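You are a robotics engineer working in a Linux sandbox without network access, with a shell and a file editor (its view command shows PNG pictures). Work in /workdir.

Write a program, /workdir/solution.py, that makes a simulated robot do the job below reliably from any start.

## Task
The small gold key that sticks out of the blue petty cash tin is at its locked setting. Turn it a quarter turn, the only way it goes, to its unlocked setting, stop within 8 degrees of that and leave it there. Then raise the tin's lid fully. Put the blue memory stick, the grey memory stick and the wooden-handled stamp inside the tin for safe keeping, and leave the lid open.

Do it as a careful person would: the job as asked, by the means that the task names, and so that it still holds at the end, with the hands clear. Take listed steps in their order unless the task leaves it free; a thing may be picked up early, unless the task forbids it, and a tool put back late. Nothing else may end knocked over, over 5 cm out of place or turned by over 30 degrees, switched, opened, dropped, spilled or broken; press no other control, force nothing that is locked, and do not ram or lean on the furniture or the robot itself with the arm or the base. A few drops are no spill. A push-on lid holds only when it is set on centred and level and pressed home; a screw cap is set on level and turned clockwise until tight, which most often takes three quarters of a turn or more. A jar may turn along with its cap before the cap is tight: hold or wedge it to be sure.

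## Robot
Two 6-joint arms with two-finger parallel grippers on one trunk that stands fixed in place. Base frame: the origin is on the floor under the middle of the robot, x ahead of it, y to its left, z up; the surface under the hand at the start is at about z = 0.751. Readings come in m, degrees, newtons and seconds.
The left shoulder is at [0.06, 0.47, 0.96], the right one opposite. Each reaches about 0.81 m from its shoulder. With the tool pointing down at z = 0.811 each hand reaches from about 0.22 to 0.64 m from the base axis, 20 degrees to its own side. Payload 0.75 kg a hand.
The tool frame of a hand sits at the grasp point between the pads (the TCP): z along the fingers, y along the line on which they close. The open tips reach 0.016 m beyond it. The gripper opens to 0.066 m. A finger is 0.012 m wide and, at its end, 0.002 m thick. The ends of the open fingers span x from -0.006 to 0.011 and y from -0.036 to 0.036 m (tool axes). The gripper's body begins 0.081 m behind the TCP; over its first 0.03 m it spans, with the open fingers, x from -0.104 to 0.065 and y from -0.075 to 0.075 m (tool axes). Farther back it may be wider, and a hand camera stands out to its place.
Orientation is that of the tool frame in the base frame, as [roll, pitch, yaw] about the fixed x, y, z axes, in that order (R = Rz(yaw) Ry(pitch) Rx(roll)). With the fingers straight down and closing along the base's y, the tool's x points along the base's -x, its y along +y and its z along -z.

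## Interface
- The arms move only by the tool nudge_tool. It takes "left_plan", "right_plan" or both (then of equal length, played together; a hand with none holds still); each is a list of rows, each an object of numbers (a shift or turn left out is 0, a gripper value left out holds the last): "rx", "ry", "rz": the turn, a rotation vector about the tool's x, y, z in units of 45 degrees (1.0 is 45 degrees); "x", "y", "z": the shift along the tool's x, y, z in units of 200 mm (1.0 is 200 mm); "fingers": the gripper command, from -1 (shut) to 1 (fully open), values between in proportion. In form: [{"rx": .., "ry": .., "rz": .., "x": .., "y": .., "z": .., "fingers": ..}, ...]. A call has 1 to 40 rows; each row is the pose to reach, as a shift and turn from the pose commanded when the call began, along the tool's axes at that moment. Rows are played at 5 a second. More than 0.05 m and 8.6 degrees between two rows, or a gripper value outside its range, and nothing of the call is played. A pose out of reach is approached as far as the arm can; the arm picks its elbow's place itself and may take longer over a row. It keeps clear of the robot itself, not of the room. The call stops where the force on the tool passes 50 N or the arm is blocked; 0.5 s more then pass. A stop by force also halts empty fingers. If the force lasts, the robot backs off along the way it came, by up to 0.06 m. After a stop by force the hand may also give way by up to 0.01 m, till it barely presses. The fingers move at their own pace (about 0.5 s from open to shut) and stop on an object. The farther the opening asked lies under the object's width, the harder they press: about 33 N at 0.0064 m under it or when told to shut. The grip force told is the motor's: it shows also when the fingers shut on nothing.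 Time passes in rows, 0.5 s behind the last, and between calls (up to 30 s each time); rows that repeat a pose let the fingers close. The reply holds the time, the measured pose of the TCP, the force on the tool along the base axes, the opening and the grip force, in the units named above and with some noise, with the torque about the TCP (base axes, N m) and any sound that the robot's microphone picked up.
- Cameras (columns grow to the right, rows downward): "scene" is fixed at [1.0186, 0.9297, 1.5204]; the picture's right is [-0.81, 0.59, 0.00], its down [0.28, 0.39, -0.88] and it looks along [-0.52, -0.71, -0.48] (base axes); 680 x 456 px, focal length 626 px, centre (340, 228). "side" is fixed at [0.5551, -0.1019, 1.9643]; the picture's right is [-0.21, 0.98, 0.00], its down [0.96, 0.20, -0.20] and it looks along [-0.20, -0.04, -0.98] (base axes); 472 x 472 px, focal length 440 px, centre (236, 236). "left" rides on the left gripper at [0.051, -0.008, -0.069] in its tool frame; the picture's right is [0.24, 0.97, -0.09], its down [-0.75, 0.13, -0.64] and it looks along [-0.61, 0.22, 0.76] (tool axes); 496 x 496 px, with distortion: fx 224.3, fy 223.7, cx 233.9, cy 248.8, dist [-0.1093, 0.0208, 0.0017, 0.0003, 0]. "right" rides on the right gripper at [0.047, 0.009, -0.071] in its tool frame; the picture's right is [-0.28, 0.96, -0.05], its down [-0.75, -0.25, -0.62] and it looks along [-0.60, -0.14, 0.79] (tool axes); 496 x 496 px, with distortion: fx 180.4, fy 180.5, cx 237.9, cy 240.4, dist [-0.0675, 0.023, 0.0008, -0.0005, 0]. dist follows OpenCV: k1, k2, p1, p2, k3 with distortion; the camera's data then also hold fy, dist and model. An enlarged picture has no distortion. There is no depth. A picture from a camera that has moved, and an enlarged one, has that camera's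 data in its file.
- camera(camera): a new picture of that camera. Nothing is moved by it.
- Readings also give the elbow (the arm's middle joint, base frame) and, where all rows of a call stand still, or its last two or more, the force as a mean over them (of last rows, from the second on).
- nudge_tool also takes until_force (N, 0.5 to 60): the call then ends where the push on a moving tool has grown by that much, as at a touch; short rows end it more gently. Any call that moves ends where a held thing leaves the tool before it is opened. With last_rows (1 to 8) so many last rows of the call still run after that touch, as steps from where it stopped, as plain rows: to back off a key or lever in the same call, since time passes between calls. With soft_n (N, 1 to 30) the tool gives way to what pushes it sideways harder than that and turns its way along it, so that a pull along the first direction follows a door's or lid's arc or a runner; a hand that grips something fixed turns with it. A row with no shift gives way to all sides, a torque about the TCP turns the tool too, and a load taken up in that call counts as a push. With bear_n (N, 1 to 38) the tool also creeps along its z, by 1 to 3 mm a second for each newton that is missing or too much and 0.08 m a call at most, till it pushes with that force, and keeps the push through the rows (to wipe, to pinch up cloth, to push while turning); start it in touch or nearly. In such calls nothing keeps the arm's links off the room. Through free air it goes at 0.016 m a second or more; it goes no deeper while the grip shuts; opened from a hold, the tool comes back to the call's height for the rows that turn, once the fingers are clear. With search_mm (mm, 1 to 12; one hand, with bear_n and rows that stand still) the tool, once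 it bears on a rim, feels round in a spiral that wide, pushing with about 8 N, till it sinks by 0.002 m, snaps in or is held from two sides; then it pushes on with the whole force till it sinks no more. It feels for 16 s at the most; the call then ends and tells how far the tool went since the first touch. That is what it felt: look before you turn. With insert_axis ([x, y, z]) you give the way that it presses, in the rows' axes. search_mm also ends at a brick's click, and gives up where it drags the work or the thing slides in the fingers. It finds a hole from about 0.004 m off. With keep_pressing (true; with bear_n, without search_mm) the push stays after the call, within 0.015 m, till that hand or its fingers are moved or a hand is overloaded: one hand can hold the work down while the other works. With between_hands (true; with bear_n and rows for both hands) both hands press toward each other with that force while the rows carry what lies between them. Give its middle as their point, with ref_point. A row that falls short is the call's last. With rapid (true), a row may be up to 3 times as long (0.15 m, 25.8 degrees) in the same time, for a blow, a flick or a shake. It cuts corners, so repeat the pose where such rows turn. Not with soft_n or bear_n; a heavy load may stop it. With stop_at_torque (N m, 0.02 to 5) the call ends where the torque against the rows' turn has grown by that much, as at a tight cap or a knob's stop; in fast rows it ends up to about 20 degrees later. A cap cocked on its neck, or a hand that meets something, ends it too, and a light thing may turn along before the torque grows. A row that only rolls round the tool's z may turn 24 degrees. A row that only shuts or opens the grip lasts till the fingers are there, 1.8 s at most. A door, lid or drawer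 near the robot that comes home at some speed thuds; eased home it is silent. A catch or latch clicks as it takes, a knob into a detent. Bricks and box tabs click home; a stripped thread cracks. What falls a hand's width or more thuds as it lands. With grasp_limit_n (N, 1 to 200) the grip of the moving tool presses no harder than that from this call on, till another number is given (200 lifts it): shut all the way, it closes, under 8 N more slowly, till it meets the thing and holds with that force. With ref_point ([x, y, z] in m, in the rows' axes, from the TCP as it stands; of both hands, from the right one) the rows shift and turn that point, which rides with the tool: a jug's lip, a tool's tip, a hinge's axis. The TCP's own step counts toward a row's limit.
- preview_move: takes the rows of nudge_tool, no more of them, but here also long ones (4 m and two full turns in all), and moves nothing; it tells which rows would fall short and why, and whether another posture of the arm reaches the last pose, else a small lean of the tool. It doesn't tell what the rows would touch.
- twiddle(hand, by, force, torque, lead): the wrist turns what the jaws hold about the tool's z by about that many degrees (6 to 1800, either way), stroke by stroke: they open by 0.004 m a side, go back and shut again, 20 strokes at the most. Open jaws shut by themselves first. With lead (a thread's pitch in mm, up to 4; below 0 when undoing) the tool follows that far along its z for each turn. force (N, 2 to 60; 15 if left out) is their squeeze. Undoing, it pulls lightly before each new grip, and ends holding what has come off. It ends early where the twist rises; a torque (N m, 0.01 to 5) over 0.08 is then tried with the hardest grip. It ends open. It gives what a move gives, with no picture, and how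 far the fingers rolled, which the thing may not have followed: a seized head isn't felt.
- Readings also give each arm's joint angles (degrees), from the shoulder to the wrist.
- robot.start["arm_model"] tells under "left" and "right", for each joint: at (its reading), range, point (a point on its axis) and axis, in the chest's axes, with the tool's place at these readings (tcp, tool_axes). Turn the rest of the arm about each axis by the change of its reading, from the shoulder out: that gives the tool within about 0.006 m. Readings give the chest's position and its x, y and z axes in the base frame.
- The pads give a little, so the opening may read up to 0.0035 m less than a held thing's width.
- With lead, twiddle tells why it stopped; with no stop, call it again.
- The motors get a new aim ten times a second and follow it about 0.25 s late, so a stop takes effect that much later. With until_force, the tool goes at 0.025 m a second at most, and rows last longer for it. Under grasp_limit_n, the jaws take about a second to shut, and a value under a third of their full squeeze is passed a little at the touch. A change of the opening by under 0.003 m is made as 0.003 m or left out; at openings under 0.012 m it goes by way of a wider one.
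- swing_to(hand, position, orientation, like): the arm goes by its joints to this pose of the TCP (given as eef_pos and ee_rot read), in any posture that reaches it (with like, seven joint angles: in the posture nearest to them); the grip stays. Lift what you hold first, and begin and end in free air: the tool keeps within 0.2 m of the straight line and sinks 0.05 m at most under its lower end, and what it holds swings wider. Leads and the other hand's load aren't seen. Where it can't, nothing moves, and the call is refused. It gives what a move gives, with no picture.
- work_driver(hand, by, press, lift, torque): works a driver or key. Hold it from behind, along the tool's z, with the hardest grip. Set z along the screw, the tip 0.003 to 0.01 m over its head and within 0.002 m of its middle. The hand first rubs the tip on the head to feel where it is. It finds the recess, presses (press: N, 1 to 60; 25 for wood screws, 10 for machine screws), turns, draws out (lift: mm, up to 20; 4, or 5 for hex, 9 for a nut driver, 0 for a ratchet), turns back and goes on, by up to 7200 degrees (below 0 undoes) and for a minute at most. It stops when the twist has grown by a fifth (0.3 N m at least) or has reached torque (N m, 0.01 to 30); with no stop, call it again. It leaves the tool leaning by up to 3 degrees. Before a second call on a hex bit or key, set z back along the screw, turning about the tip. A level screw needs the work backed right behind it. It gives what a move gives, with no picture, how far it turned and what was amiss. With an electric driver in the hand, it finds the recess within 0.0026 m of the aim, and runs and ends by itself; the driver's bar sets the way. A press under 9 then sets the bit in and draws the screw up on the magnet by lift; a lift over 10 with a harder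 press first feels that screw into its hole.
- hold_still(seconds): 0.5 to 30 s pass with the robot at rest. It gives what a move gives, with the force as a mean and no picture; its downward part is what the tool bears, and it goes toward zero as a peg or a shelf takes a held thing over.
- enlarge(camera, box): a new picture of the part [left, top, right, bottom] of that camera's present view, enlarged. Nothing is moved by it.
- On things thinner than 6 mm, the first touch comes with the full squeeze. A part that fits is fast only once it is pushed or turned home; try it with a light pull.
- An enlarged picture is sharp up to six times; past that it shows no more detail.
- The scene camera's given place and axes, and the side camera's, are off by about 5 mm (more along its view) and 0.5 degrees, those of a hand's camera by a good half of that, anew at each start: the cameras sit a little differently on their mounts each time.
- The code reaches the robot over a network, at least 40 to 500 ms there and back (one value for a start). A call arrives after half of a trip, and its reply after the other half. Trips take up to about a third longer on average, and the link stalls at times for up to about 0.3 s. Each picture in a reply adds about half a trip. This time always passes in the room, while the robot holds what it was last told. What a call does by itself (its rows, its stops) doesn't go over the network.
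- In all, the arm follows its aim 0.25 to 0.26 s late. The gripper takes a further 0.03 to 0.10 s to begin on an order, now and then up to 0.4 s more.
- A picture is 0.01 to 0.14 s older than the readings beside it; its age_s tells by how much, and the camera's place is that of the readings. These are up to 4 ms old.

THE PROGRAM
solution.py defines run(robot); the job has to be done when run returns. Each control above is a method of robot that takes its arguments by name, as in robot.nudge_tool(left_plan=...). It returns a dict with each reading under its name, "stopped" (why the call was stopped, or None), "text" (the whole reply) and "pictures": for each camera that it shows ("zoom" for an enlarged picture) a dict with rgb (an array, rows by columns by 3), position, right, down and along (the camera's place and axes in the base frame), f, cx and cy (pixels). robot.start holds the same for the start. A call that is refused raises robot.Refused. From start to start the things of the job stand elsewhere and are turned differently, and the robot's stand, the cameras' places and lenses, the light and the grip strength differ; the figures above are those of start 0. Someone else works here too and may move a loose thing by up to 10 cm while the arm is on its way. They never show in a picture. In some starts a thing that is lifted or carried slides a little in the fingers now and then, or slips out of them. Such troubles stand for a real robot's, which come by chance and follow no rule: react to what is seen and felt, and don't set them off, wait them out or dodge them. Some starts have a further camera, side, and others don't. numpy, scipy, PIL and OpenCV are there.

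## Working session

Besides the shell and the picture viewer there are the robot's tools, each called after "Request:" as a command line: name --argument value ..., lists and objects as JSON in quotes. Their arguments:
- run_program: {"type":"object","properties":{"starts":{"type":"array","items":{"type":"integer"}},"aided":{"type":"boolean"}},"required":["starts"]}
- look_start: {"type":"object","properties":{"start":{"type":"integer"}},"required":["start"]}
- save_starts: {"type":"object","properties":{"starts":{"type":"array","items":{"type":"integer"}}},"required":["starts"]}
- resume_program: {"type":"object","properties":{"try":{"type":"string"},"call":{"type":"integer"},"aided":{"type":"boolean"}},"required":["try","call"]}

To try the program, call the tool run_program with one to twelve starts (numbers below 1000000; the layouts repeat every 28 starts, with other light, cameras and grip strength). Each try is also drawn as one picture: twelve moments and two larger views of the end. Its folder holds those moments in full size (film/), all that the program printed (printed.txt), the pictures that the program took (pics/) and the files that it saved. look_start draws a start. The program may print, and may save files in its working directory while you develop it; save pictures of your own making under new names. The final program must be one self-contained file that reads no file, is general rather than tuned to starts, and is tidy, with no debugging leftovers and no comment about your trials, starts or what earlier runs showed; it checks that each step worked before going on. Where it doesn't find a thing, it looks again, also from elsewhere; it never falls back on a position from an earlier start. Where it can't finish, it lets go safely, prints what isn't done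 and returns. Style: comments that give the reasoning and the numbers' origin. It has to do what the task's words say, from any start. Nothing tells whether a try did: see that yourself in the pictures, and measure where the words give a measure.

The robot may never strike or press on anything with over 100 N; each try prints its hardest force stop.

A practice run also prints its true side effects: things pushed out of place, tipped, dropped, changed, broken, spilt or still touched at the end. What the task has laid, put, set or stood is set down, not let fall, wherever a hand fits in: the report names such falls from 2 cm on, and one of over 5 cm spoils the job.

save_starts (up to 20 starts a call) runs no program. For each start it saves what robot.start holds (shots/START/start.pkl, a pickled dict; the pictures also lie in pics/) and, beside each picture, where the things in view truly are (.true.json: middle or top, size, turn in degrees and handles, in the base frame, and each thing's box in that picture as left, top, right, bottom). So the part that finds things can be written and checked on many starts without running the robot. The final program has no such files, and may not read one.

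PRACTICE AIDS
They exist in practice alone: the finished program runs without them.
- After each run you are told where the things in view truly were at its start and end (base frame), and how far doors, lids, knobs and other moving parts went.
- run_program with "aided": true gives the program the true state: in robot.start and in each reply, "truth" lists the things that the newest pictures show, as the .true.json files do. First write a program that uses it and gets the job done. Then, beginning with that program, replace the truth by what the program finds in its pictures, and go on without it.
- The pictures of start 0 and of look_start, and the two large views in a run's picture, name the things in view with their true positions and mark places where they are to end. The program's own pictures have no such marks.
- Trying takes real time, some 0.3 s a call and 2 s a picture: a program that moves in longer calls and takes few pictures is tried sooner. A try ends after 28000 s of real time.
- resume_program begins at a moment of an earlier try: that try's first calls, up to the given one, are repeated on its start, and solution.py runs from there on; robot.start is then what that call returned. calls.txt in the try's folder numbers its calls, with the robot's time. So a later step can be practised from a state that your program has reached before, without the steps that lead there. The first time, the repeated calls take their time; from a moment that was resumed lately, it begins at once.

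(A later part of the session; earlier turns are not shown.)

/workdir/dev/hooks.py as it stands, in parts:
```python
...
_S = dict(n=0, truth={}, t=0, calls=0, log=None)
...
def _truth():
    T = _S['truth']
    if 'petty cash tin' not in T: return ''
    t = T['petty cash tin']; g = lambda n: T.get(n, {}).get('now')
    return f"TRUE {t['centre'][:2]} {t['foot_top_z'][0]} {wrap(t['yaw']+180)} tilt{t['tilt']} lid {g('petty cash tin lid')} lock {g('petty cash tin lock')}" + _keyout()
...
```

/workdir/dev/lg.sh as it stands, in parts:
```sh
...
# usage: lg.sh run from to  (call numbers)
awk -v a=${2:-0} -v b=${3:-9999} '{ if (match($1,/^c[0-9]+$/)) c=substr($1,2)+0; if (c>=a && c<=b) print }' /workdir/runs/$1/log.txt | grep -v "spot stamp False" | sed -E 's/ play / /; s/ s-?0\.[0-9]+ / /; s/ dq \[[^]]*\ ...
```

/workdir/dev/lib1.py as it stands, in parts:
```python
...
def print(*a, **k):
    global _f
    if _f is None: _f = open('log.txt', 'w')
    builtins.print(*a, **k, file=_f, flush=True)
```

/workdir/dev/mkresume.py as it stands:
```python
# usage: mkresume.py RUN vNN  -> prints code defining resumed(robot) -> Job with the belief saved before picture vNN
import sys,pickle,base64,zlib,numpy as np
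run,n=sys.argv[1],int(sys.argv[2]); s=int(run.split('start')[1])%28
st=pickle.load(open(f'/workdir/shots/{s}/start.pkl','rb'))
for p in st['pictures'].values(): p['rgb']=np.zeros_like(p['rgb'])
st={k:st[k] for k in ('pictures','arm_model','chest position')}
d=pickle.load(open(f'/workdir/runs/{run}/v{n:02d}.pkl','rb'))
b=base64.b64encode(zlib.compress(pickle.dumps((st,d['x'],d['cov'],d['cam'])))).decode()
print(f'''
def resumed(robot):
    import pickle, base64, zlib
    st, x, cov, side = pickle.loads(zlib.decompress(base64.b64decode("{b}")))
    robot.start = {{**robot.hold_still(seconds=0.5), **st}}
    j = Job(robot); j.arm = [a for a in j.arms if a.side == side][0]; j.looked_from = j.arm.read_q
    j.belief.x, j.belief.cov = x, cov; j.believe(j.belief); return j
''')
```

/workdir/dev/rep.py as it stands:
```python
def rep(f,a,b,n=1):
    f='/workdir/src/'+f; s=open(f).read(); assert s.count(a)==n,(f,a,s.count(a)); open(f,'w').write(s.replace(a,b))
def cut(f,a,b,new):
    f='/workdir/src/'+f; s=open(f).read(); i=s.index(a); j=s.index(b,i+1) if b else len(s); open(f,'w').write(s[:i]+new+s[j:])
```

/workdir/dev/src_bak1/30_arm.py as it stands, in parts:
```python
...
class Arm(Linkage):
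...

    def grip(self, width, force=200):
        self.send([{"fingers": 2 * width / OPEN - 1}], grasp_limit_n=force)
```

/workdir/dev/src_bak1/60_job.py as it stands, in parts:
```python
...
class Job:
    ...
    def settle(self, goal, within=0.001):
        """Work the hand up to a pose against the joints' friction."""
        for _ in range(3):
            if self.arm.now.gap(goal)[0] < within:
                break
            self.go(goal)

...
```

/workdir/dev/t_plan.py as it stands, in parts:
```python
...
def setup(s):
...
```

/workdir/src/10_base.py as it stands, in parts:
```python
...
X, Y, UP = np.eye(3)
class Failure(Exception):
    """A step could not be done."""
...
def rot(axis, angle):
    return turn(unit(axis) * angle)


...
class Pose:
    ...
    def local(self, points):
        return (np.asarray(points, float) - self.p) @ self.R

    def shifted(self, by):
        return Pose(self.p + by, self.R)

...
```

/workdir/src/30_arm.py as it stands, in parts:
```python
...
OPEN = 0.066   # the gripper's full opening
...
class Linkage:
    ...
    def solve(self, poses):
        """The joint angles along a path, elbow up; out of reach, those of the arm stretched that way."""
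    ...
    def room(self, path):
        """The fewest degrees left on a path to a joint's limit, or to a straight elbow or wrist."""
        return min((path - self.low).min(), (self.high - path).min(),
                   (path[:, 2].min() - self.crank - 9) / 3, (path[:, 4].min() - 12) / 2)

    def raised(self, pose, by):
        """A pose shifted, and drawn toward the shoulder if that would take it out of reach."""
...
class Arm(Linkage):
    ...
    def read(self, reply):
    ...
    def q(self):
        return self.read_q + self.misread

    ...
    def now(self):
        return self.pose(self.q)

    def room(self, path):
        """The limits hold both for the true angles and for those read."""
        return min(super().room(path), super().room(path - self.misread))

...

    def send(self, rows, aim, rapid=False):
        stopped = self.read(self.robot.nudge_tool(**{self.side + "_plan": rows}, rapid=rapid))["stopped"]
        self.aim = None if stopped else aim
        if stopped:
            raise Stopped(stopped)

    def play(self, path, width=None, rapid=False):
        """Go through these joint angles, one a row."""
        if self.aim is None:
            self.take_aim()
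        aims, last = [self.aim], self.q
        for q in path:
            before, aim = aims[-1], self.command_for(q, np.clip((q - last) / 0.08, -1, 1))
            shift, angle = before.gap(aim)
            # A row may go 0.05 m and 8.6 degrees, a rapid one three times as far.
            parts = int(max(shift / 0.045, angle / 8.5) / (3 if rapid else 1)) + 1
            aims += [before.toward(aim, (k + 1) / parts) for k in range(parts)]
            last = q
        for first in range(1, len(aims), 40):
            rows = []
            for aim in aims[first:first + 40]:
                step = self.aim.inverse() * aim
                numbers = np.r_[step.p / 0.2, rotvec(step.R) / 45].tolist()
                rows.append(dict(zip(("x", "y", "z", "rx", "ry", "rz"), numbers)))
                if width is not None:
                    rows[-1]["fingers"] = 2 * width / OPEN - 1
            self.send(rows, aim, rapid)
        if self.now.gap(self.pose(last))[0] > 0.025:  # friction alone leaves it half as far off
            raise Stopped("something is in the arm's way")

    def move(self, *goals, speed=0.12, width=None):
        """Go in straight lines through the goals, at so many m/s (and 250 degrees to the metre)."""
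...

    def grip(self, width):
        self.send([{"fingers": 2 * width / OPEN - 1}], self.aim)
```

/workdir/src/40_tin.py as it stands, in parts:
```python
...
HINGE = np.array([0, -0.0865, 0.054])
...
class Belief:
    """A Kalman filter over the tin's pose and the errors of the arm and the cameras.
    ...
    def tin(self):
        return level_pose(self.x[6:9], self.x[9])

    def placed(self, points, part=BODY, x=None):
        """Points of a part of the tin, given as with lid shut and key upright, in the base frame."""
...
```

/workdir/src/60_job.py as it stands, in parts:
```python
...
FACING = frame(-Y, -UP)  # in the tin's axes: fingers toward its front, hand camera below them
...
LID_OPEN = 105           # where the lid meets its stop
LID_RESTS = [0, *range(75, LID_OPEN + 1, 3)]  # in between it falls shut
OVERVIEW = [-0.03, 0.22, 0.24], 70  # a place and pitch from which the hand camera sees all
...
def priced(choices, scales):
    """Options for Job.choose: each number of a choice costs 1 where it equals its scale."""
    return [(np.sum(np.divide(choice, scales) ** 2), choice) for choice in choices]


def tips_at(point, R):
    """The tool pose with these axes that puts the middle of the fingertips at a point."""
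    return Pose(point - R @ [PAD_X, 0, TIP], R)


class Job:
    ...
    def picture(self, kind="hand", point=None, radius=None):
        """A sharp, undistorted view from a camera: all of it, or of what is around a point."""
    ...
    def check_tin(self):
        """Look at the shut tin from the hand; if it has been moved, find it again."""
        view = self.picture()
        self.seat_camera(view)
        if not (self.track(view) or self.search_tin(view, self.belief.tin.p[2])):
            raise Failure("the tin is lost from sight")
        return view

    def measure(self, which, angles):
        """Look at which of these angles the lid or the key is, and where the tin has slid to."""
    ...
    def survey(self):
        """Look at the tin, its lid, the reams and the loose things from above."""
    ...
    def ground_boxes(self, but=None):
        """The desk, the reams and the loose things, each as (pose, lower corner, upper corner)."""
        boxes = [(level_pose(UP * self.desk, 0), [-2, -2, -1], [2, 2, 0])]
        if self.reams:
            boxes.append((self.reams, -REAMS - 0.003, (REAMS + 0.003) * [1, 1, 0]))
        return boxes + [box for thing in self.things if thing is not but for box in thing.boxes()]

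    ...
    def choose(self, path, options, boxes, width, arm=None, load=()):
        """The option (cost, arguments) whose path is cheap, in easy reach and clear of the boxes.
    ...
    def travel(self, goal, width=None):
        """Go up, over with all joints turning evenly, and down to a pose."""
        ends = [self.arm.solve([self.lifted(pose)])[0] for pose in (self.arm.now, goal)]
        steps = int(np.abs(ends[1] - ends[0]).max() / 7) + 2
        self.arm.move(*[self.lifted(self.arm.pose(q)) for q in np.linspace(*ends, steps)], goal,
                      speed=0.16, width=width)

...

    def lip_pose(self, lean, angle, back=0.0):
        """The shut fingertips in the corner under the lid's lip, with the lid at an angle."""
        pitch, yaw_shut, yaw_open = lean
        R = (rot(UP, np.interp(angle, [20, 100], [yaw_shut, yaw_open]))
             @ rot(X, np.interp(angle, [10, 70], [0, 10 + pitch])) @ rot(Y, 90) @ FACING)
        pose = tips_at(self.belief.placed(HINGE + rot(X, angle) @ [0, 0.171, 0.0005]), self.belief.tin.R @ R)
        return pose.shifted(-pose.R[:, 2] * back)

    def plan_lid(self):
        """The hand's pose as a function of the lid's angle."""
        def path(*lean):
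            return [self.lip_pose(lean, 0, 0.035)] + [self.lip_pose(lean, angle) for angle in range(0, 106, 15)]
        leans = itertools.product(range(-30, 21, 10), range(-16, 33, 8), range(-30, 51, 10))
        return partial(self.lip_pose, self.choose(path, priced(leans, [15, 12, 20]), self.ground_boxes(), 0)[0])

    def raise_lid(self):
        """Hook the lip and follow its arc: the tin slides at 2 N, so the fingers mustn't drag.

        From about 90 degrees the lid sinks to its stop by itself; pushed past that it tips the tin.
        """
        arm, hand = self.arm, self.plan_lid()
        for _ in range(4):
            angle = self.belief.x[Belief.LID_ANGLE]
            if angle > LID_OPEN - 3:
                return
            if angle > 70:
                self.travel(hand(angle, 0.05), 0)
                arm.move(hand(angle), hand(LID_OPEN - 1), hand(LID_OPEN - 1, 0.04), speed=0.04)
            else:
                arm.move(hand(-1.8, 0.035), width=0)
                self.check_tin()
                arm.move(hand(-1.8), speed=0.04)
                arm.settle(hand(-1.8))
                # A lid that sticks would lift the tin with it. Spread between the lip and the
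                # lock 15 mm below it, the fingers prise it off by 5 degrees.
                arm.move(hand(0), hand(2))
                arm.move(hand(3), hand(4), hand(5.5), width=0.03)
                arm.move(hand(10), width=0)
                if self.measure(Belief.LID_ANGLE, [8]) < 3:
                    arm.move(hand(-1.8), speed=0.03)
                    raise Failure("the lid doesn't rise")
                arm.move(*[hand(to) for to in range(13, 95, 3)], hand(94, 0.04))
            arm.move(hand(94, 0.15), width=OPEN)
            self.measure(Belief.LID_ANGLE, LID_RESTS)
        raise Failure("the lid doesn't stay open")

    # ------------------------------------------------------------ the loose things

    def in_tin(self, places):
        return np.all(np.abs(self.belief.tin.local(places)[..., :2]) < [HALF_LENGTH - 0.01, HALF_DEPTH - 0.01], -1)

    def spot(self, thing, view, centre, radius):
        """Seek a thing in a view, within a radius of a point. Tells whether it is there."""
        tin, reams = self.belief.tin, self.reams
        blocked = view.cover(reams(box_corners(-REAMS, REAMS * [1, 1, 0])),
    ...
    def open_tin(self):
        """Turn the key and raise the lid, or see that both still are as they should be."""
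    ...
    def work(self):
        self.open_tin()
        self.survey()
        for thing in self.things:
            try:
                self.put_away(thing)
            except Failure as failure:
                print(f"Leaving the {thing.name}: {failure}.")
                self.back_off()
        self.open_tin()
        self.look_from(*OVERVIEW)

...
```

View /tmp/s.png

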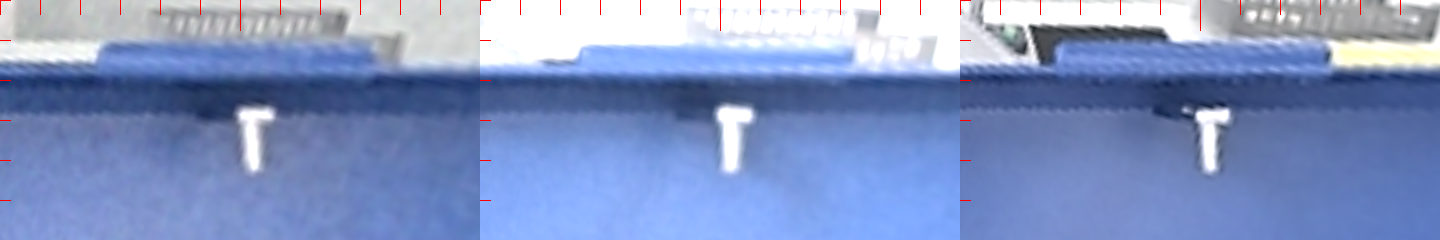

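```bash
cd /workdir && cp -r src dev/src_bak5 && cat dev/rep.py && cat > /tmp/ed.py <<'EOF'
import re
f='/workdir/src/60_job.py'; s=open(f).read()
a=s.index('    def lip_pose('); b=s.index('    # ------------------------------------------------------------ the loose things')
s=s[:a]+'''    def lip_pose(self, lean, angle, back=0.0):
        """The fingertips in the corner under the lid's lip, with the lid at an angle, or drawn back.

        Once the lid leans on them only lightly, they slide 21 mm aside, clear of the lock's keeper.
        From PINCH on they grip the lid, so the hand has to pitch with it.
        """
        tin, (pitch, yaw_shut, yaw_open) = self.belief.tin, lean
        R = (rot(X, np.interp(angle, [10, 60, 83, 108], np.r_[0, np.add([5, 9, 34], pitch)]))
             @ rot(UP, np.interp(angle, [20, PINCH], [yaw_shut, yaw_open])) @ rot(Y, 90) @ FACING)
        aside = np.interp(angle, [48, PINCH], [0, 0.021 * np.sign(tin.local(self.arm.shoulder)[0])])
        radius = np.interp(angle, [36, 48, PINCH, PINCH + 1], [0.171, 0.173, 0.173, 0.17])
        pose = tips_at(self.belief.placed(HINGE + rot(X, angle) @ [aside, radius, 0.0005]), tin.R @ R)
        return pose.shifted(-pose.R[:, 2] * back)

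    def plan_lid(self):
        """The hand's pose as a function of the lid's angle."""
        def path(*lean):
            return [self.lip_pose(lean, 0, 0.035)] + [self.lip_pose(lean, angle) for angle in range(0, 109, 12)]
        leans = itertools.product(range(-20, 6, 5), range(-16, 33, 8), range(-30, 61, 10))
        return partial(self.lip_pose, self.choose(path, priced(leans, [8, 12, 20]), self.ground_boxes(), 0)[0])

    def hook_lid(self, hand):
        """Lift the shut lid by its lip till it is nearly upright, following its arc: the tin slides at 2 N."""
        arm = self.arm
        arm.move(hand(-1.8, 0.035), width=0)
        self.check_tin()
        arm.move(hand(-1.8), speed=0.04)
        arm.settle(hand(-1.8))
        # A lid that sticks would lift the tin with it. Spread between the lip and the
        # lock 15 mm below it, the fingers prise it off by 5 degrees.
        arm.move(hand(0), hand(2))
        arm.move(hand(3), hand(4), hand(5.5), width=0.03)
        arm.move(hand(10), width=0)
        if self.measure(Belief.LID_ANGLE, [8]) < 3:
            arm.move(hand(-1.8), speed=0.03)
            raise Failure("the lid doesn't rise")
        arm.move(*map(hand, np.linspace(13, PINCH, 19)))

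    def ease_lid(self, hand, angle):
        """Pinch the lid's edge and lead it to its stop, where the fingertips are 3 degrees ahead of it."""
        arm = self.arm
        arm.move(hand(angle), hand(angle), width=0)
        if arm.width < 0.006:  # lip and wall are 11 mm thick
            if angle < LID_RESTS[1]:
                arm.move(*map(hand, range(PINCH, 5, -5)))
            raise Failure("the fingers missed the lid")
        arm.move(*map(hand, np.r_[angle:LID_OPEN + 2:2.5, LID_OPEN + 2.5]))
        arm.grip(0.034)
        arm.move(arm.now.shifted(self.belief.tin.R @ [0, 0.04, 0.012]), speed=0.06)

    def raise_lid(self):
        """Past 77 degrees the lid would fall open by itself, and its knock can tip the tin over."""
        arm, hand = self.arm, self.plan_lid()
        for _ in range(4):
            angle = self.belief.x[Belief.LID_ANGLE]
            if angle > LID_OPEN - 3:
                return
            if angle > 70:
                self.travel(hand(angle + 3, 0.05), 0.034)
                arm.move(hand(angle + 3), speed=0.05)
                self.ease_lid(hand, angle + 3)
            else:
                self.hook_lid(hand)
                arm.grip(0.026)  # the lid's edge sinks in between the fingers
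                self.ease_lid(hand, PINCH + 1)
            arm.move(hand(83, 0.12), width=OPEN)
            self.measure(Belief.LID_ANGLE, LID_RESTS)
        raise Failure("the lid doesn't stay open")

'''+s[b:]
s=s.replace('''LID_RESTS = [''','''PINCH = 68               # where the fingers take hold of the lid
LID_RESTS = [''')
open(f,'w').write(s)
EOF
python /tmp/ed.py; cat > dev/t_lid.py <<'EOF'
exec(open('/workdir/dev/t_plan.py').read().split("def describe")[0])
def one(s):
    j=setup(s); j.belief.x[6:9]+=j.belief.tin.R@[0,-0.008,0]; t0=time.time(); h=j.plan_lid(); q=j.arm.solve([h(a) for a in range(0,109,4)]+[h(83,.12)])
    return f"{s}{j.arm.side[0]} {h.args[0]} r{j.arm.room(q[:-1]):.0f}/{j.arm.room(q[-1:]):.0f} {time.time()-t0:.1f}s"
if __name__=='__main__': print(' | '.join(Pool(2).map(one,range(28))))
EOF
OMP_NUM_THREADS=1 python dev/t_lid.py
```

```text
def rep(f,a,b,n=1):
    f='/workdir/src/'+f; s=open(f).read(); assert s.count(a)==n,(f,a,s.count(a)); open(f,'w').write(s.replace(a,b))
def cut(f,a,b,new):
    f='/workdir/src/'+f; s=open(f).read(); i=s.index(a); j=s.index(b,i+1) if b else len(s); open(f,'w').write(s[:i]+new+s[j:])
0l (-15, 0, 20) r3/19 0.3s | 1l (-15, 0, 20) r3/19 0.3s | 2l (-15, 0, 10) r5/21 0.2s | 3l (-5, 0, 20) r5/16 0.1s | 4l (-5, 0, -10) r4/15 0.1s | 5l (0, 0, 10) r8/25 0.0s | 6l (-15, 0, 10) r5/22 0.2s | 7l (0, 0, 10) r4/16 0.0s | 8l (-10, 0, 20) r4/17 0.2s | 9l (-5, 0, 10) r6/17 0.1s | 10l (-20, 0, 20) r4/23 0.4s | 11l (-10, 0, 20) r4/17 0.2s | 12l (0, 0, 0) r6/18 0.0s | 13l (-15, 0, 10) r4/22 0.3s | 14l (-10, 0, 20) r5/18 0.2s | 15l (-15, 0, 10) r4/23 0.3s | 16l (-10, 0, 10) r6/21 0.1s | 17l (-20, 0, 10) r3/25 0.5s | 18r (0, 16, 0) r8/-1 0.1s | 19l (0, 0, 20) r6/17 0.1s | 20l (-5, 0, 20) r6/16 0.1s | 21l (-5, 0, 20) r7/17 0.1s | 22l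 (0, 0, 20) r6/17 0.1s | 23l (0, 0, 10) r7/17 0.0s | 24l (-5, 0, 20) r5/14 0.1s | 25l (-20, 0, 20) r1/21 0.6s | 26l (-5, 0, 20) r5/16 0.1s | 27r (0, 0, 0) r21/24 0.0s
```

```bash
cd /workdir && python - <<'EOF'
exec(open('dev/rep.py').read())
rep('60_job.py','np.r_[0, np.add([5, 9, 34], pitch)]','[0, 5, 9, 34 + pitch]')
EOF
cat > dev/e15.py <<'EOF'
def run(robot):
    j = resumed(robot); arm = j.arm
    def s(tag): j.picture(); print(tag, _truth()[5:].split('lock')[0], 'w', arm.width, 'gf', _S['gf'])
    _read = arm.read
    def read(r): _S['gf'] = r[arm.side + '_finger_force']; return _read(r)
    arm.read = read
    j.measure(Belief.LID_ANGLE, [8]); hand = partial(j.lip_pose, (-20, 0, 15))
    arm.move(*map(hand, np.linspace(13, PINCH, 19))); s('up')
    arm.grip(0.026); s('open')
    arm.move(hand(69)); s('in')
    arm.read(robot.nudge_tool(**{arm.side + '_plan': [{'fingers': -1}]}, grasp_limit_n=4)); s('shut')
    for a in (80, 90, 98, 104, 107.5):
        arm.move(hand(a - 3), hand(a), speed=0.04); s(a)
    arm.grip(0.034); s('open')
    arm.move(arm.now.shifted(j.belief.tin.R @ [0, 0.04, 0.012]), speed=0.06); s('out')
    robot.hold_still(seconds=3); s('wait')
EOF
(cat src/*.py; python dev/mkresume.py 034_start74 11; cat dev/e15.py dev/hooks.py) > solution.py
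```

```text
(no output)
```

Request:
resume_program --try "034_start74" --call 46 --aided true

```text
start 74: the program ran to its end; ended at 82 s after 27 calls; force stops 0; side effects: none; picture: runs/039_start74/film.png
truly, at the start (base frame, m): petty cash tin lid middle [0.52, -0.42, 0.936], turned to -0.0 degrees (shut 0.0, open 105.0); backup memory stick middle [0.447, -0.249, 0.759], turned 85.0 degrees; archive memory stick middle [0.697, -0.294, 0.759], turned 89.0 degrees; petty cash tin middle [0.52, -0.422, 0.886], turned 176.0 degrees; paid stamp middle [0.371, -0.281, 0.794], turned -124.0 degrees; petty cash key middle [0.526, -0.331, 0.892], turned 176.0 degrees
truly, at the end (base frame, m): petty cash tin lid middle [0.532, -0.574, 0.994], turned to 105.0 degrees (shut 0.0, open 105.0); backup memory stick middle [0.447, -0.249, 0.759], turned 85.0 degrees; archive memory stick middle [0.697, -0.294, 0.759], turned 89.0 degrees; petty cash tin middle [0.524, -0.444, 0.886], turned -176.0 degrees; paid stamp middle [0.371, -0.281, 0.794], turned -124.0 degrees; ream of paper middle [0.516, -0.461, 0.833], turned 177.0 degrees; petty cash key middle [0.518, -0.353, 0.892], turned 5.0 degrees; ream of paper middle [0.516, -0.461, 0.781], turned 175.0 degrees; mug middle [0.431, -0.681, 0.806], turned -154.0 degrees; pen pot middle [0.762, -0.48, 0.801], turned 125.0 degrees; forecast sheet middle [0.688, -0.723, 0.755], its own corners [[0.776, -0.882, 0.755], [0.867, -0.693, 0.755], [0.599, -0.565, 0.755], [0.508, -0.754, 0.755]], 100% lying open; calculator middle [0.68, -0.766, 0.773], turned 49.0 degrees; mobile phone middle [0.57, -0.806, 0.76], turned 62.0 degrees
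truly, parts that move: petty cash tin lid turns from 0 (shut) to 105 (open) degrees: -0 at the start, -0 to 105 on the way, 105 at the end; petty cash tin lock turns from 0 (shut) to 90 (open) degrees: 89.5 at the start, 89.5 to 89.6 on the way, 89.6 at the end
up [0.524, -0.449] 0.859 4.0 tilt0 lid 67.4  w 0.0 gf 20.8
open [0.524, -0.449] 0.859 4.0 tilt0 lid 61.4  w 0.0262 gf 0.2
in [0.524, -0.449] 0.859 4.0 tilt0 lid 59.0  w 0.0262 gf 0.3
shut [0.523, -0.442] 0.859 3.0 tilt0 lid 63.2  w 0.0104 gf 11.5
80 [0.524, -0.443] 0.859 3.0 tilt0 lid 72.9  w 0.0099 gf 5.5
90 [0.524, -0.444] 0.859 4.0 tilt0 lid 83.2  w 0.0117 gf 5.1
98 [0.524, -0.444] 0.859 4.0 tilt0 lid 91.9  w 0.0104 gf 5.2
104 [0.524, -0.444] 0.859 4.0 tilt0 lid 98.4  w 0.0119 gf 6.0
107.5 [0.524, -0.444] 0.859 4.0 tilt0 lid 102.0  w 0.0128 gf 5.4
open [0.524, -0.444] 0.859 4.0 tilt0 lid 105.0  w 0.0337 gf 0.1
out [0.524, -0.444] 0.859 4.0 tilt0 lid 105.0  w 0.0337 gf 0.0
wait [0.524, -0.444] 0.859 4.0 tilt0 lid 105.0  w 0.0337 gf 0.0
```

```bash
cd /workdir && python - <<'EOF'
exec(open('dev/rep.py').read())
cut('60_job.py','    def lip_pose(','    # ------------------------------------------------------------ the loose things','''    def lip_pose(self, lean, angle, back=0.0):
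        """The fingertips in the corner under the lid's lip, with the lid at an angle, or drawn back.

        Once the lid leans on them only lightly, they slide 21 mm aside, clear of the lock's keeper.
        """
        tin, (pitch, yaw_shut, yaw_open) = self.belief.tin, lean
        R = (rot(X, np.interp(angle, [10, 83, 110], [0, 9, 22 + pitch]))
             @ rot(UP, np.interp(angle, [20, PINCH], [yaw_shut, yaw_open])) @ rot(Y, 90) @ FACING)
        aside = np.interp(angle, [48, PINCH], [0, 0.021 * np.sign(tin.local(self.arm.shoulder)[0])])
        radius = np.interp(angle, [36, 48, PINCH, PINCH + 1], [0.171, 0.173, 0.173, 0.1705])
        pose = tips_at(self.belief.placed(HINGE + rot(X, angle) @ [aside, radius, 0.0005]), tin.R @ R)
        return pose.shifted(-pose.R[:, 2] * back)

    def plan_lid(self):
        """The hand's pose as a function of the lid's angle."""
        def path(*lean):
            return [self.lip_pose(lean, 0, 0.035)] + [self.lip_pose(lean, angle) for angle in range(0, 111, 10)]
        leans = itertools.product(range(-12, 1, 4), range(-16, 33, 8), range(-30, 51, 10))
        return partial(self.lip_pose, self.choose(path, priced(leans, [8, 12, 20]), self.ground_boxes(), 0)[0])

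    def hook_lid(self, hand):
        """Lift the shut lid by its lip till it is nearly upright, following its arc: the tin slides at 2 N."""
        arm = self.arm
        arm.move(hand(-1.8, 0.035), width=0)
        self.check_tin()
        arm.move(hand(-1.8), speed=0.04)
        arm.settle(hand(-1.8))
        # A lid that sticks would lift the tin with it. Spread between the lip and the
        # lock 15 mm below it, the fingers prise it off by 5 degrees.
        arm.move(hand(0), hand(2))
        arm.move(hand(3), hand(4), hand(5.5), width=0.03)
        arm.move(hand(10), width=0)
        if self.measure(Belief.LID_ANGLE, [8]) < 3:
            arm.move(hand(-1.8), speed=0.03)
            raise Failure("the lid doesn't rise")
        arm.move(*map(hand, np.linspace(13, PINCH, 19)))

    def ease_lid(self, hand, angle):
        """Pinch the lid's edge, so lightly that it can roll between the pads, and lead it to its stop."""
        arm = self.arm
        arm.grip(0.026)
        arm.move(hand(angle), speed=0.05)
        arm.grip(0, force=4)
        if arm.width < 0.006:  # lip and wall are 10 mm thick
            if angle < LID_RESTS[1]:
                arm.move(*map(hand, range(PINCH, 5, -5)))
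            raise Failure("the fingers missed the lid")
        arm.move(*map(hand, np.r_[angle:LID_OPEN + 4:2.5, LID_OPEN + 4.5]))  # the tips are 5 degrees ahead
        arm.grip(0.034)
        arm.move(arm.raised(arm.now, self.belief.tin.R @ [0, 0.07, 0.019]), speed=0.07)

    def raise_lid(self):
        """Past 77 degrees the lid would fall open by itself, and its knock can tip the tin over."""
        for _ in range(4):
            angle = self.belief.x[Belief.LID_ANGLE]
            if angle > LID_OPEN - 4:
                return
            hand = self.plan_lid()
            if angle > 70:
                self.travel(hand(angle + 5, 0.05))
                self.ease_lid(hand, angle + 5)
            else:
                self.hook_lid(hand)
                self.ease_lid(hand, PINCH + 1)
            self.survey()
        raise Failure("the lid doesn't stay open")

''')
rep('60_job.py','''        self.open_tin()
        self.survey()
''','''        self.open_tin()
''')
rep('30_arm.py','''    def send(self, rows, aim, rapid=False):
        stopped = self.read(self.robot.nudge_tool(**{self.side + "_plan": rows}, rapid=rapid))["stopped"]''','''    def send(self, rows, aim, **how):
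        stopped = self.read(self.robot.nudge_tool(**{self.side + "_plan": rows}, **how))["stopped"]''')
rep('30_arm.py','self.send(rows, aim, rapid)','self.send(rows, aim, rapid=rapid)')
rep('30_arm.py','''    def grip(self, width):
        self.send([{"fingers": 2 * width / OPEN - 1}], self.aim)''','''    def grip(self, width, force=200):
        self.send([{"fingers": 2 * width / OPEN - 1}], self.aim, grasp_limit_n=force)''')
EOF
grep -E "grip \(0,|free_lock<|match tin" runs/034_start61/log.txt | sed -E 's/ dq \[[^]]*\]//; s/ innov \[[^]]*\]//; s/match tin r[0-9]+ //; s/tin \[[^]]*\] [-0-9.]+ s[-0-9.]+ lid [-0-9.]+//; s/ p=\[[^]]*\]//; s/ q=\[[^]]*\]//' | sed -n 4,42p; grep -h "grip (0,)" runs/0[23]*/log.txt | head -0; for r in runs/0{22,29,34}_*; do echo -n "$r "; grep -m1 "grip (0" $r/log.txt | sed -E 's/ p=.*//'; done
```

```text
q=0.67  key -0.0 TRUE [0.509, 0.076] 0.849 -5.0 tilt0 lid -0.0 lock 0.0 k0
q=0.66  key 0.0 TRUE [0.509, 0.076] 0.849 -5.0 tilt0 lid -0.0 lock 0.0 k0
q=0.86  key -0.0 TRUE [0.509, 0.076] 0.849 -5.0 tilt0 lid -0.0 lock 0.0 k0
q=0.57  key -0.0 tip [-238.4 116.4 314.2] TRUE [0.509, 0.076] 0.849 -5.0 tilt0 lid -0.0 lock 0.0 k0
q=0.71  key 0.0 tip [-27.8 215.9 226.2] TRUE [0.509, 0.076] 0.849 -5.0 tilt0 lid -0.0 lock 0.0 k0
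q=0.80  key -0.0 tip [ 1.2 150.5 97.1] TRUE [0.509, 0.076] 0.849 -5.0 tilt0 lid -0.0 lock 0.0 k0
q=0.79  key 0.9 tip [ 0.6 119.7 43.6] TRUE [0.509, 0.076] 0.849 -5.0 tilt0 lid -0.0 lock 0.0 k0
c12 grip (0,) w=0.001 gf=20.9 F=[-2. 1. 4.]
c13 t19 play free_lock<turn_key n=5 err=[1.1 2.1 1.6] 0.5d F=[17. -2. -9.] w=0.002 gf=21.5 tw=0.24
c14 t20 play free_lock<turn_key n=2 err=[-1. 1.7 4. ] 0.6d F=[14. 0. -8.] w=0.001 gf=20.9 tw=-0.03
q=0.65  key 7.5 tip [-1. 93.9 36.2] TRUE [0.509, 0.075] 0.849 -5.0 tilt0 lid -0.0 lock 0.0 k0
c18 grip (0,) w=0.0012 gf=20.9 F=[-13. 4. 7.]
c19 t24 play free_lock<turn_key n=5 err=[1.7 1.3 0.7] 0.7d F=[ 16. -3. -10.] w=0.002 gf=21.1 tw=0.26
c20 t25 play free_lock<turn_key n=2 err=[0. 1.9 2.7] 0.5d F=[14. -1. -8.] w=0.001 gf=21.6 tw=-0.01
q=0.68  key 6.6 tip [-1.1 93.6 35.7] TRUE [0.509, 0.074] 0.849 -6.0 tilt0 lid -0.0 lock 0.0 k0
c25 grip (0,) w=0.001 gf=20.8 F=[-12. 2. 6.]
c26 t31 play free_lock<turn_key n=5 err=[1.4 1.3 1.1] 0.8d F=[13. -1. -8.] w=0.0018 gf=20.7 tw=0.20
c27 t32 play free_lock<turn_key n=2 err=[-0.2 1.1 3. ] 0.8d F=[10. 0. -6.] w=0.0012 gf=20.8 tw=-0.05
q=0.67  key 10.2 tip [-0.6 93.7 35.3] TRUE [0.509, 0.072] 0.849 -6.0 tilt0 lid -0.0 lock 0.0 k0
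c31 grip (0,) w=0.0012 gf=20.8 F=[-16. 4. 7.]
c32 t37 play free_lock<turn_key n=5 err=[-0.3 0.2 2.3] 0.6d F=[-15. 2. 7.] w=0.002 gf=21.4 tw=0.22
c33 t38 play free_lock<turn_key n=2 err=[-1.1 0.6 3.1] 0.8d F=[16. -1. -9.] w=0.001 gf=21.4 tw=-0.04
q=0.70  key 6.6 tip [-0.3 95.2 34.2] TRUE [0.509, 0.069] 0.849 -5.0 tilt0 lid -0.0 lock 0.0 k0
c37 grip (0,) w=0.001 gf=20.8 F=[ 3. -0. -0.]
c38 t42 play free_lock<turn_key n=5 err=[ 1.2 2.1 -0. ] 0.7d F=[ 18. -2. -11.] w=0.002 gf=20.7 tw=0.20
c39 t43 play free_lock<turn_key n=2 err=[0.1 2. 1.7] 0.8d F=[12. -0. -9.] w=0.001 gf=21.0 tw=-0.06
q=0.69  key 11.1 tip [-1.9 93.9 34.8] TRUE [0.509, 0.068] 0.849 -5.0 tilt0 lid -0.0 lock 0.0 k0
c43 grip (0,) w=0.001 gf=21.0 F=[-15. 4. 6.]
c44 t49 play free_lock<turn_key n=5 err=[-1.6 -0.3 0.4] 0.8d F=[-14. 2. 4.] w=0.002 gf=21.4 tw=0.28
c45 t50 play free_lock<turn_key n=2 err=[ 0. 0.9 -0.4] 0.7d F=[ 18. -4. -12.] w=0.0012 gf=21.1 tw=-0.00
q=0.71  key 9.8 tip [-0.4 95.5 33.3] TRUE [0.515, 0.064] 0.849 -2.0 tilt0 lid -0.0 lock 0.0 k0
c49 grip (0,) w=0.001 gf=21.0 F=[14. -1. -4.]
c50 t54 play free_lock<turn_key n=5 err=[0.9 2.4 1. ] 0.7d F=[14. -0. -8.] w=0.002 gf=21.2 tw=0.21
c51 t56 play free_lock<turn_key n=2 err=[-0.2 1.4 3.2] 0.7d F=[ 8. 1. -6.] w=0.0012 gf=20.7 tw=-0.04
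q=0.69  key 10.6 tip [-0.7 94.2 36.5] TRUE [0.515, 0.062] 0.849 -2.0 tilt0 lid -0.0 lock 0.0 k0
c55 grip (0,) w=0.001 gf=20.7 F=[-12. 4. 6.]
c56 t60 play free_lock<turn_key n=5 err=[1.6 1.2 0.6] 1.0d F=[13. -3. -8.] w=0.002 gf=20.9 tw=0.23
c57 t61 play free_lock<turn_key n=2 err=[-0.7 1.7 2.3] 0.7d F=[ 14. -1. -10.] w=0.001 gf=21.2 tw=-0.03
q=0.69  key 11.2 tip [-1.7 93. 35.2] TRUE [0.515, 0.062] 0.849 -2.0 tilt0 lid -0.0 lock 0.0 k0
runs/022_start10 c14 grip (0,) w=0.001 gf=21.3
runs/022_start12 c14 grip (0,) w=0.0008 gf=33.0
runs/022_start13 c12 grip (0,) w=0.0006 gf=32.9
runs/022_start17 c11 grip (0,) w=0.0008 gf=33.0
runs/022_start22 c12 grip (0,) w=0.0009 gf=32.8
runs/022_start24 c13 grip (0,) w=0.0009 gf=29.7
runs/022_start27 c11 grip (0,) w=0.0009 gf=32.7
runs/022_start46 c14 grip (0,) w=0.0013 gf=26.3
runs/029_start10 c13 grip (0,) w=0.001 gf=20.9
runs/029_start13 c12 grip (0,) w=0.0006 gf=33.2
runs/029_start17 c11 grip (0,) w=0.0008 gf=33.0
runs/029_start22 c12 grip (0,) w=0.0009 gf=32.8
runs/034_start1000 c11 grip (0,) w=0.0009 gf=25.3
runs/034_start1004 c11 grip (0,) w=0.0008 gf=32.7
runs/034_start61 c12 grip (0,) w=0.001 gf=20.9
runs/034_start74 c13 grip (0,) w=0.0012 gf=26.1
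```

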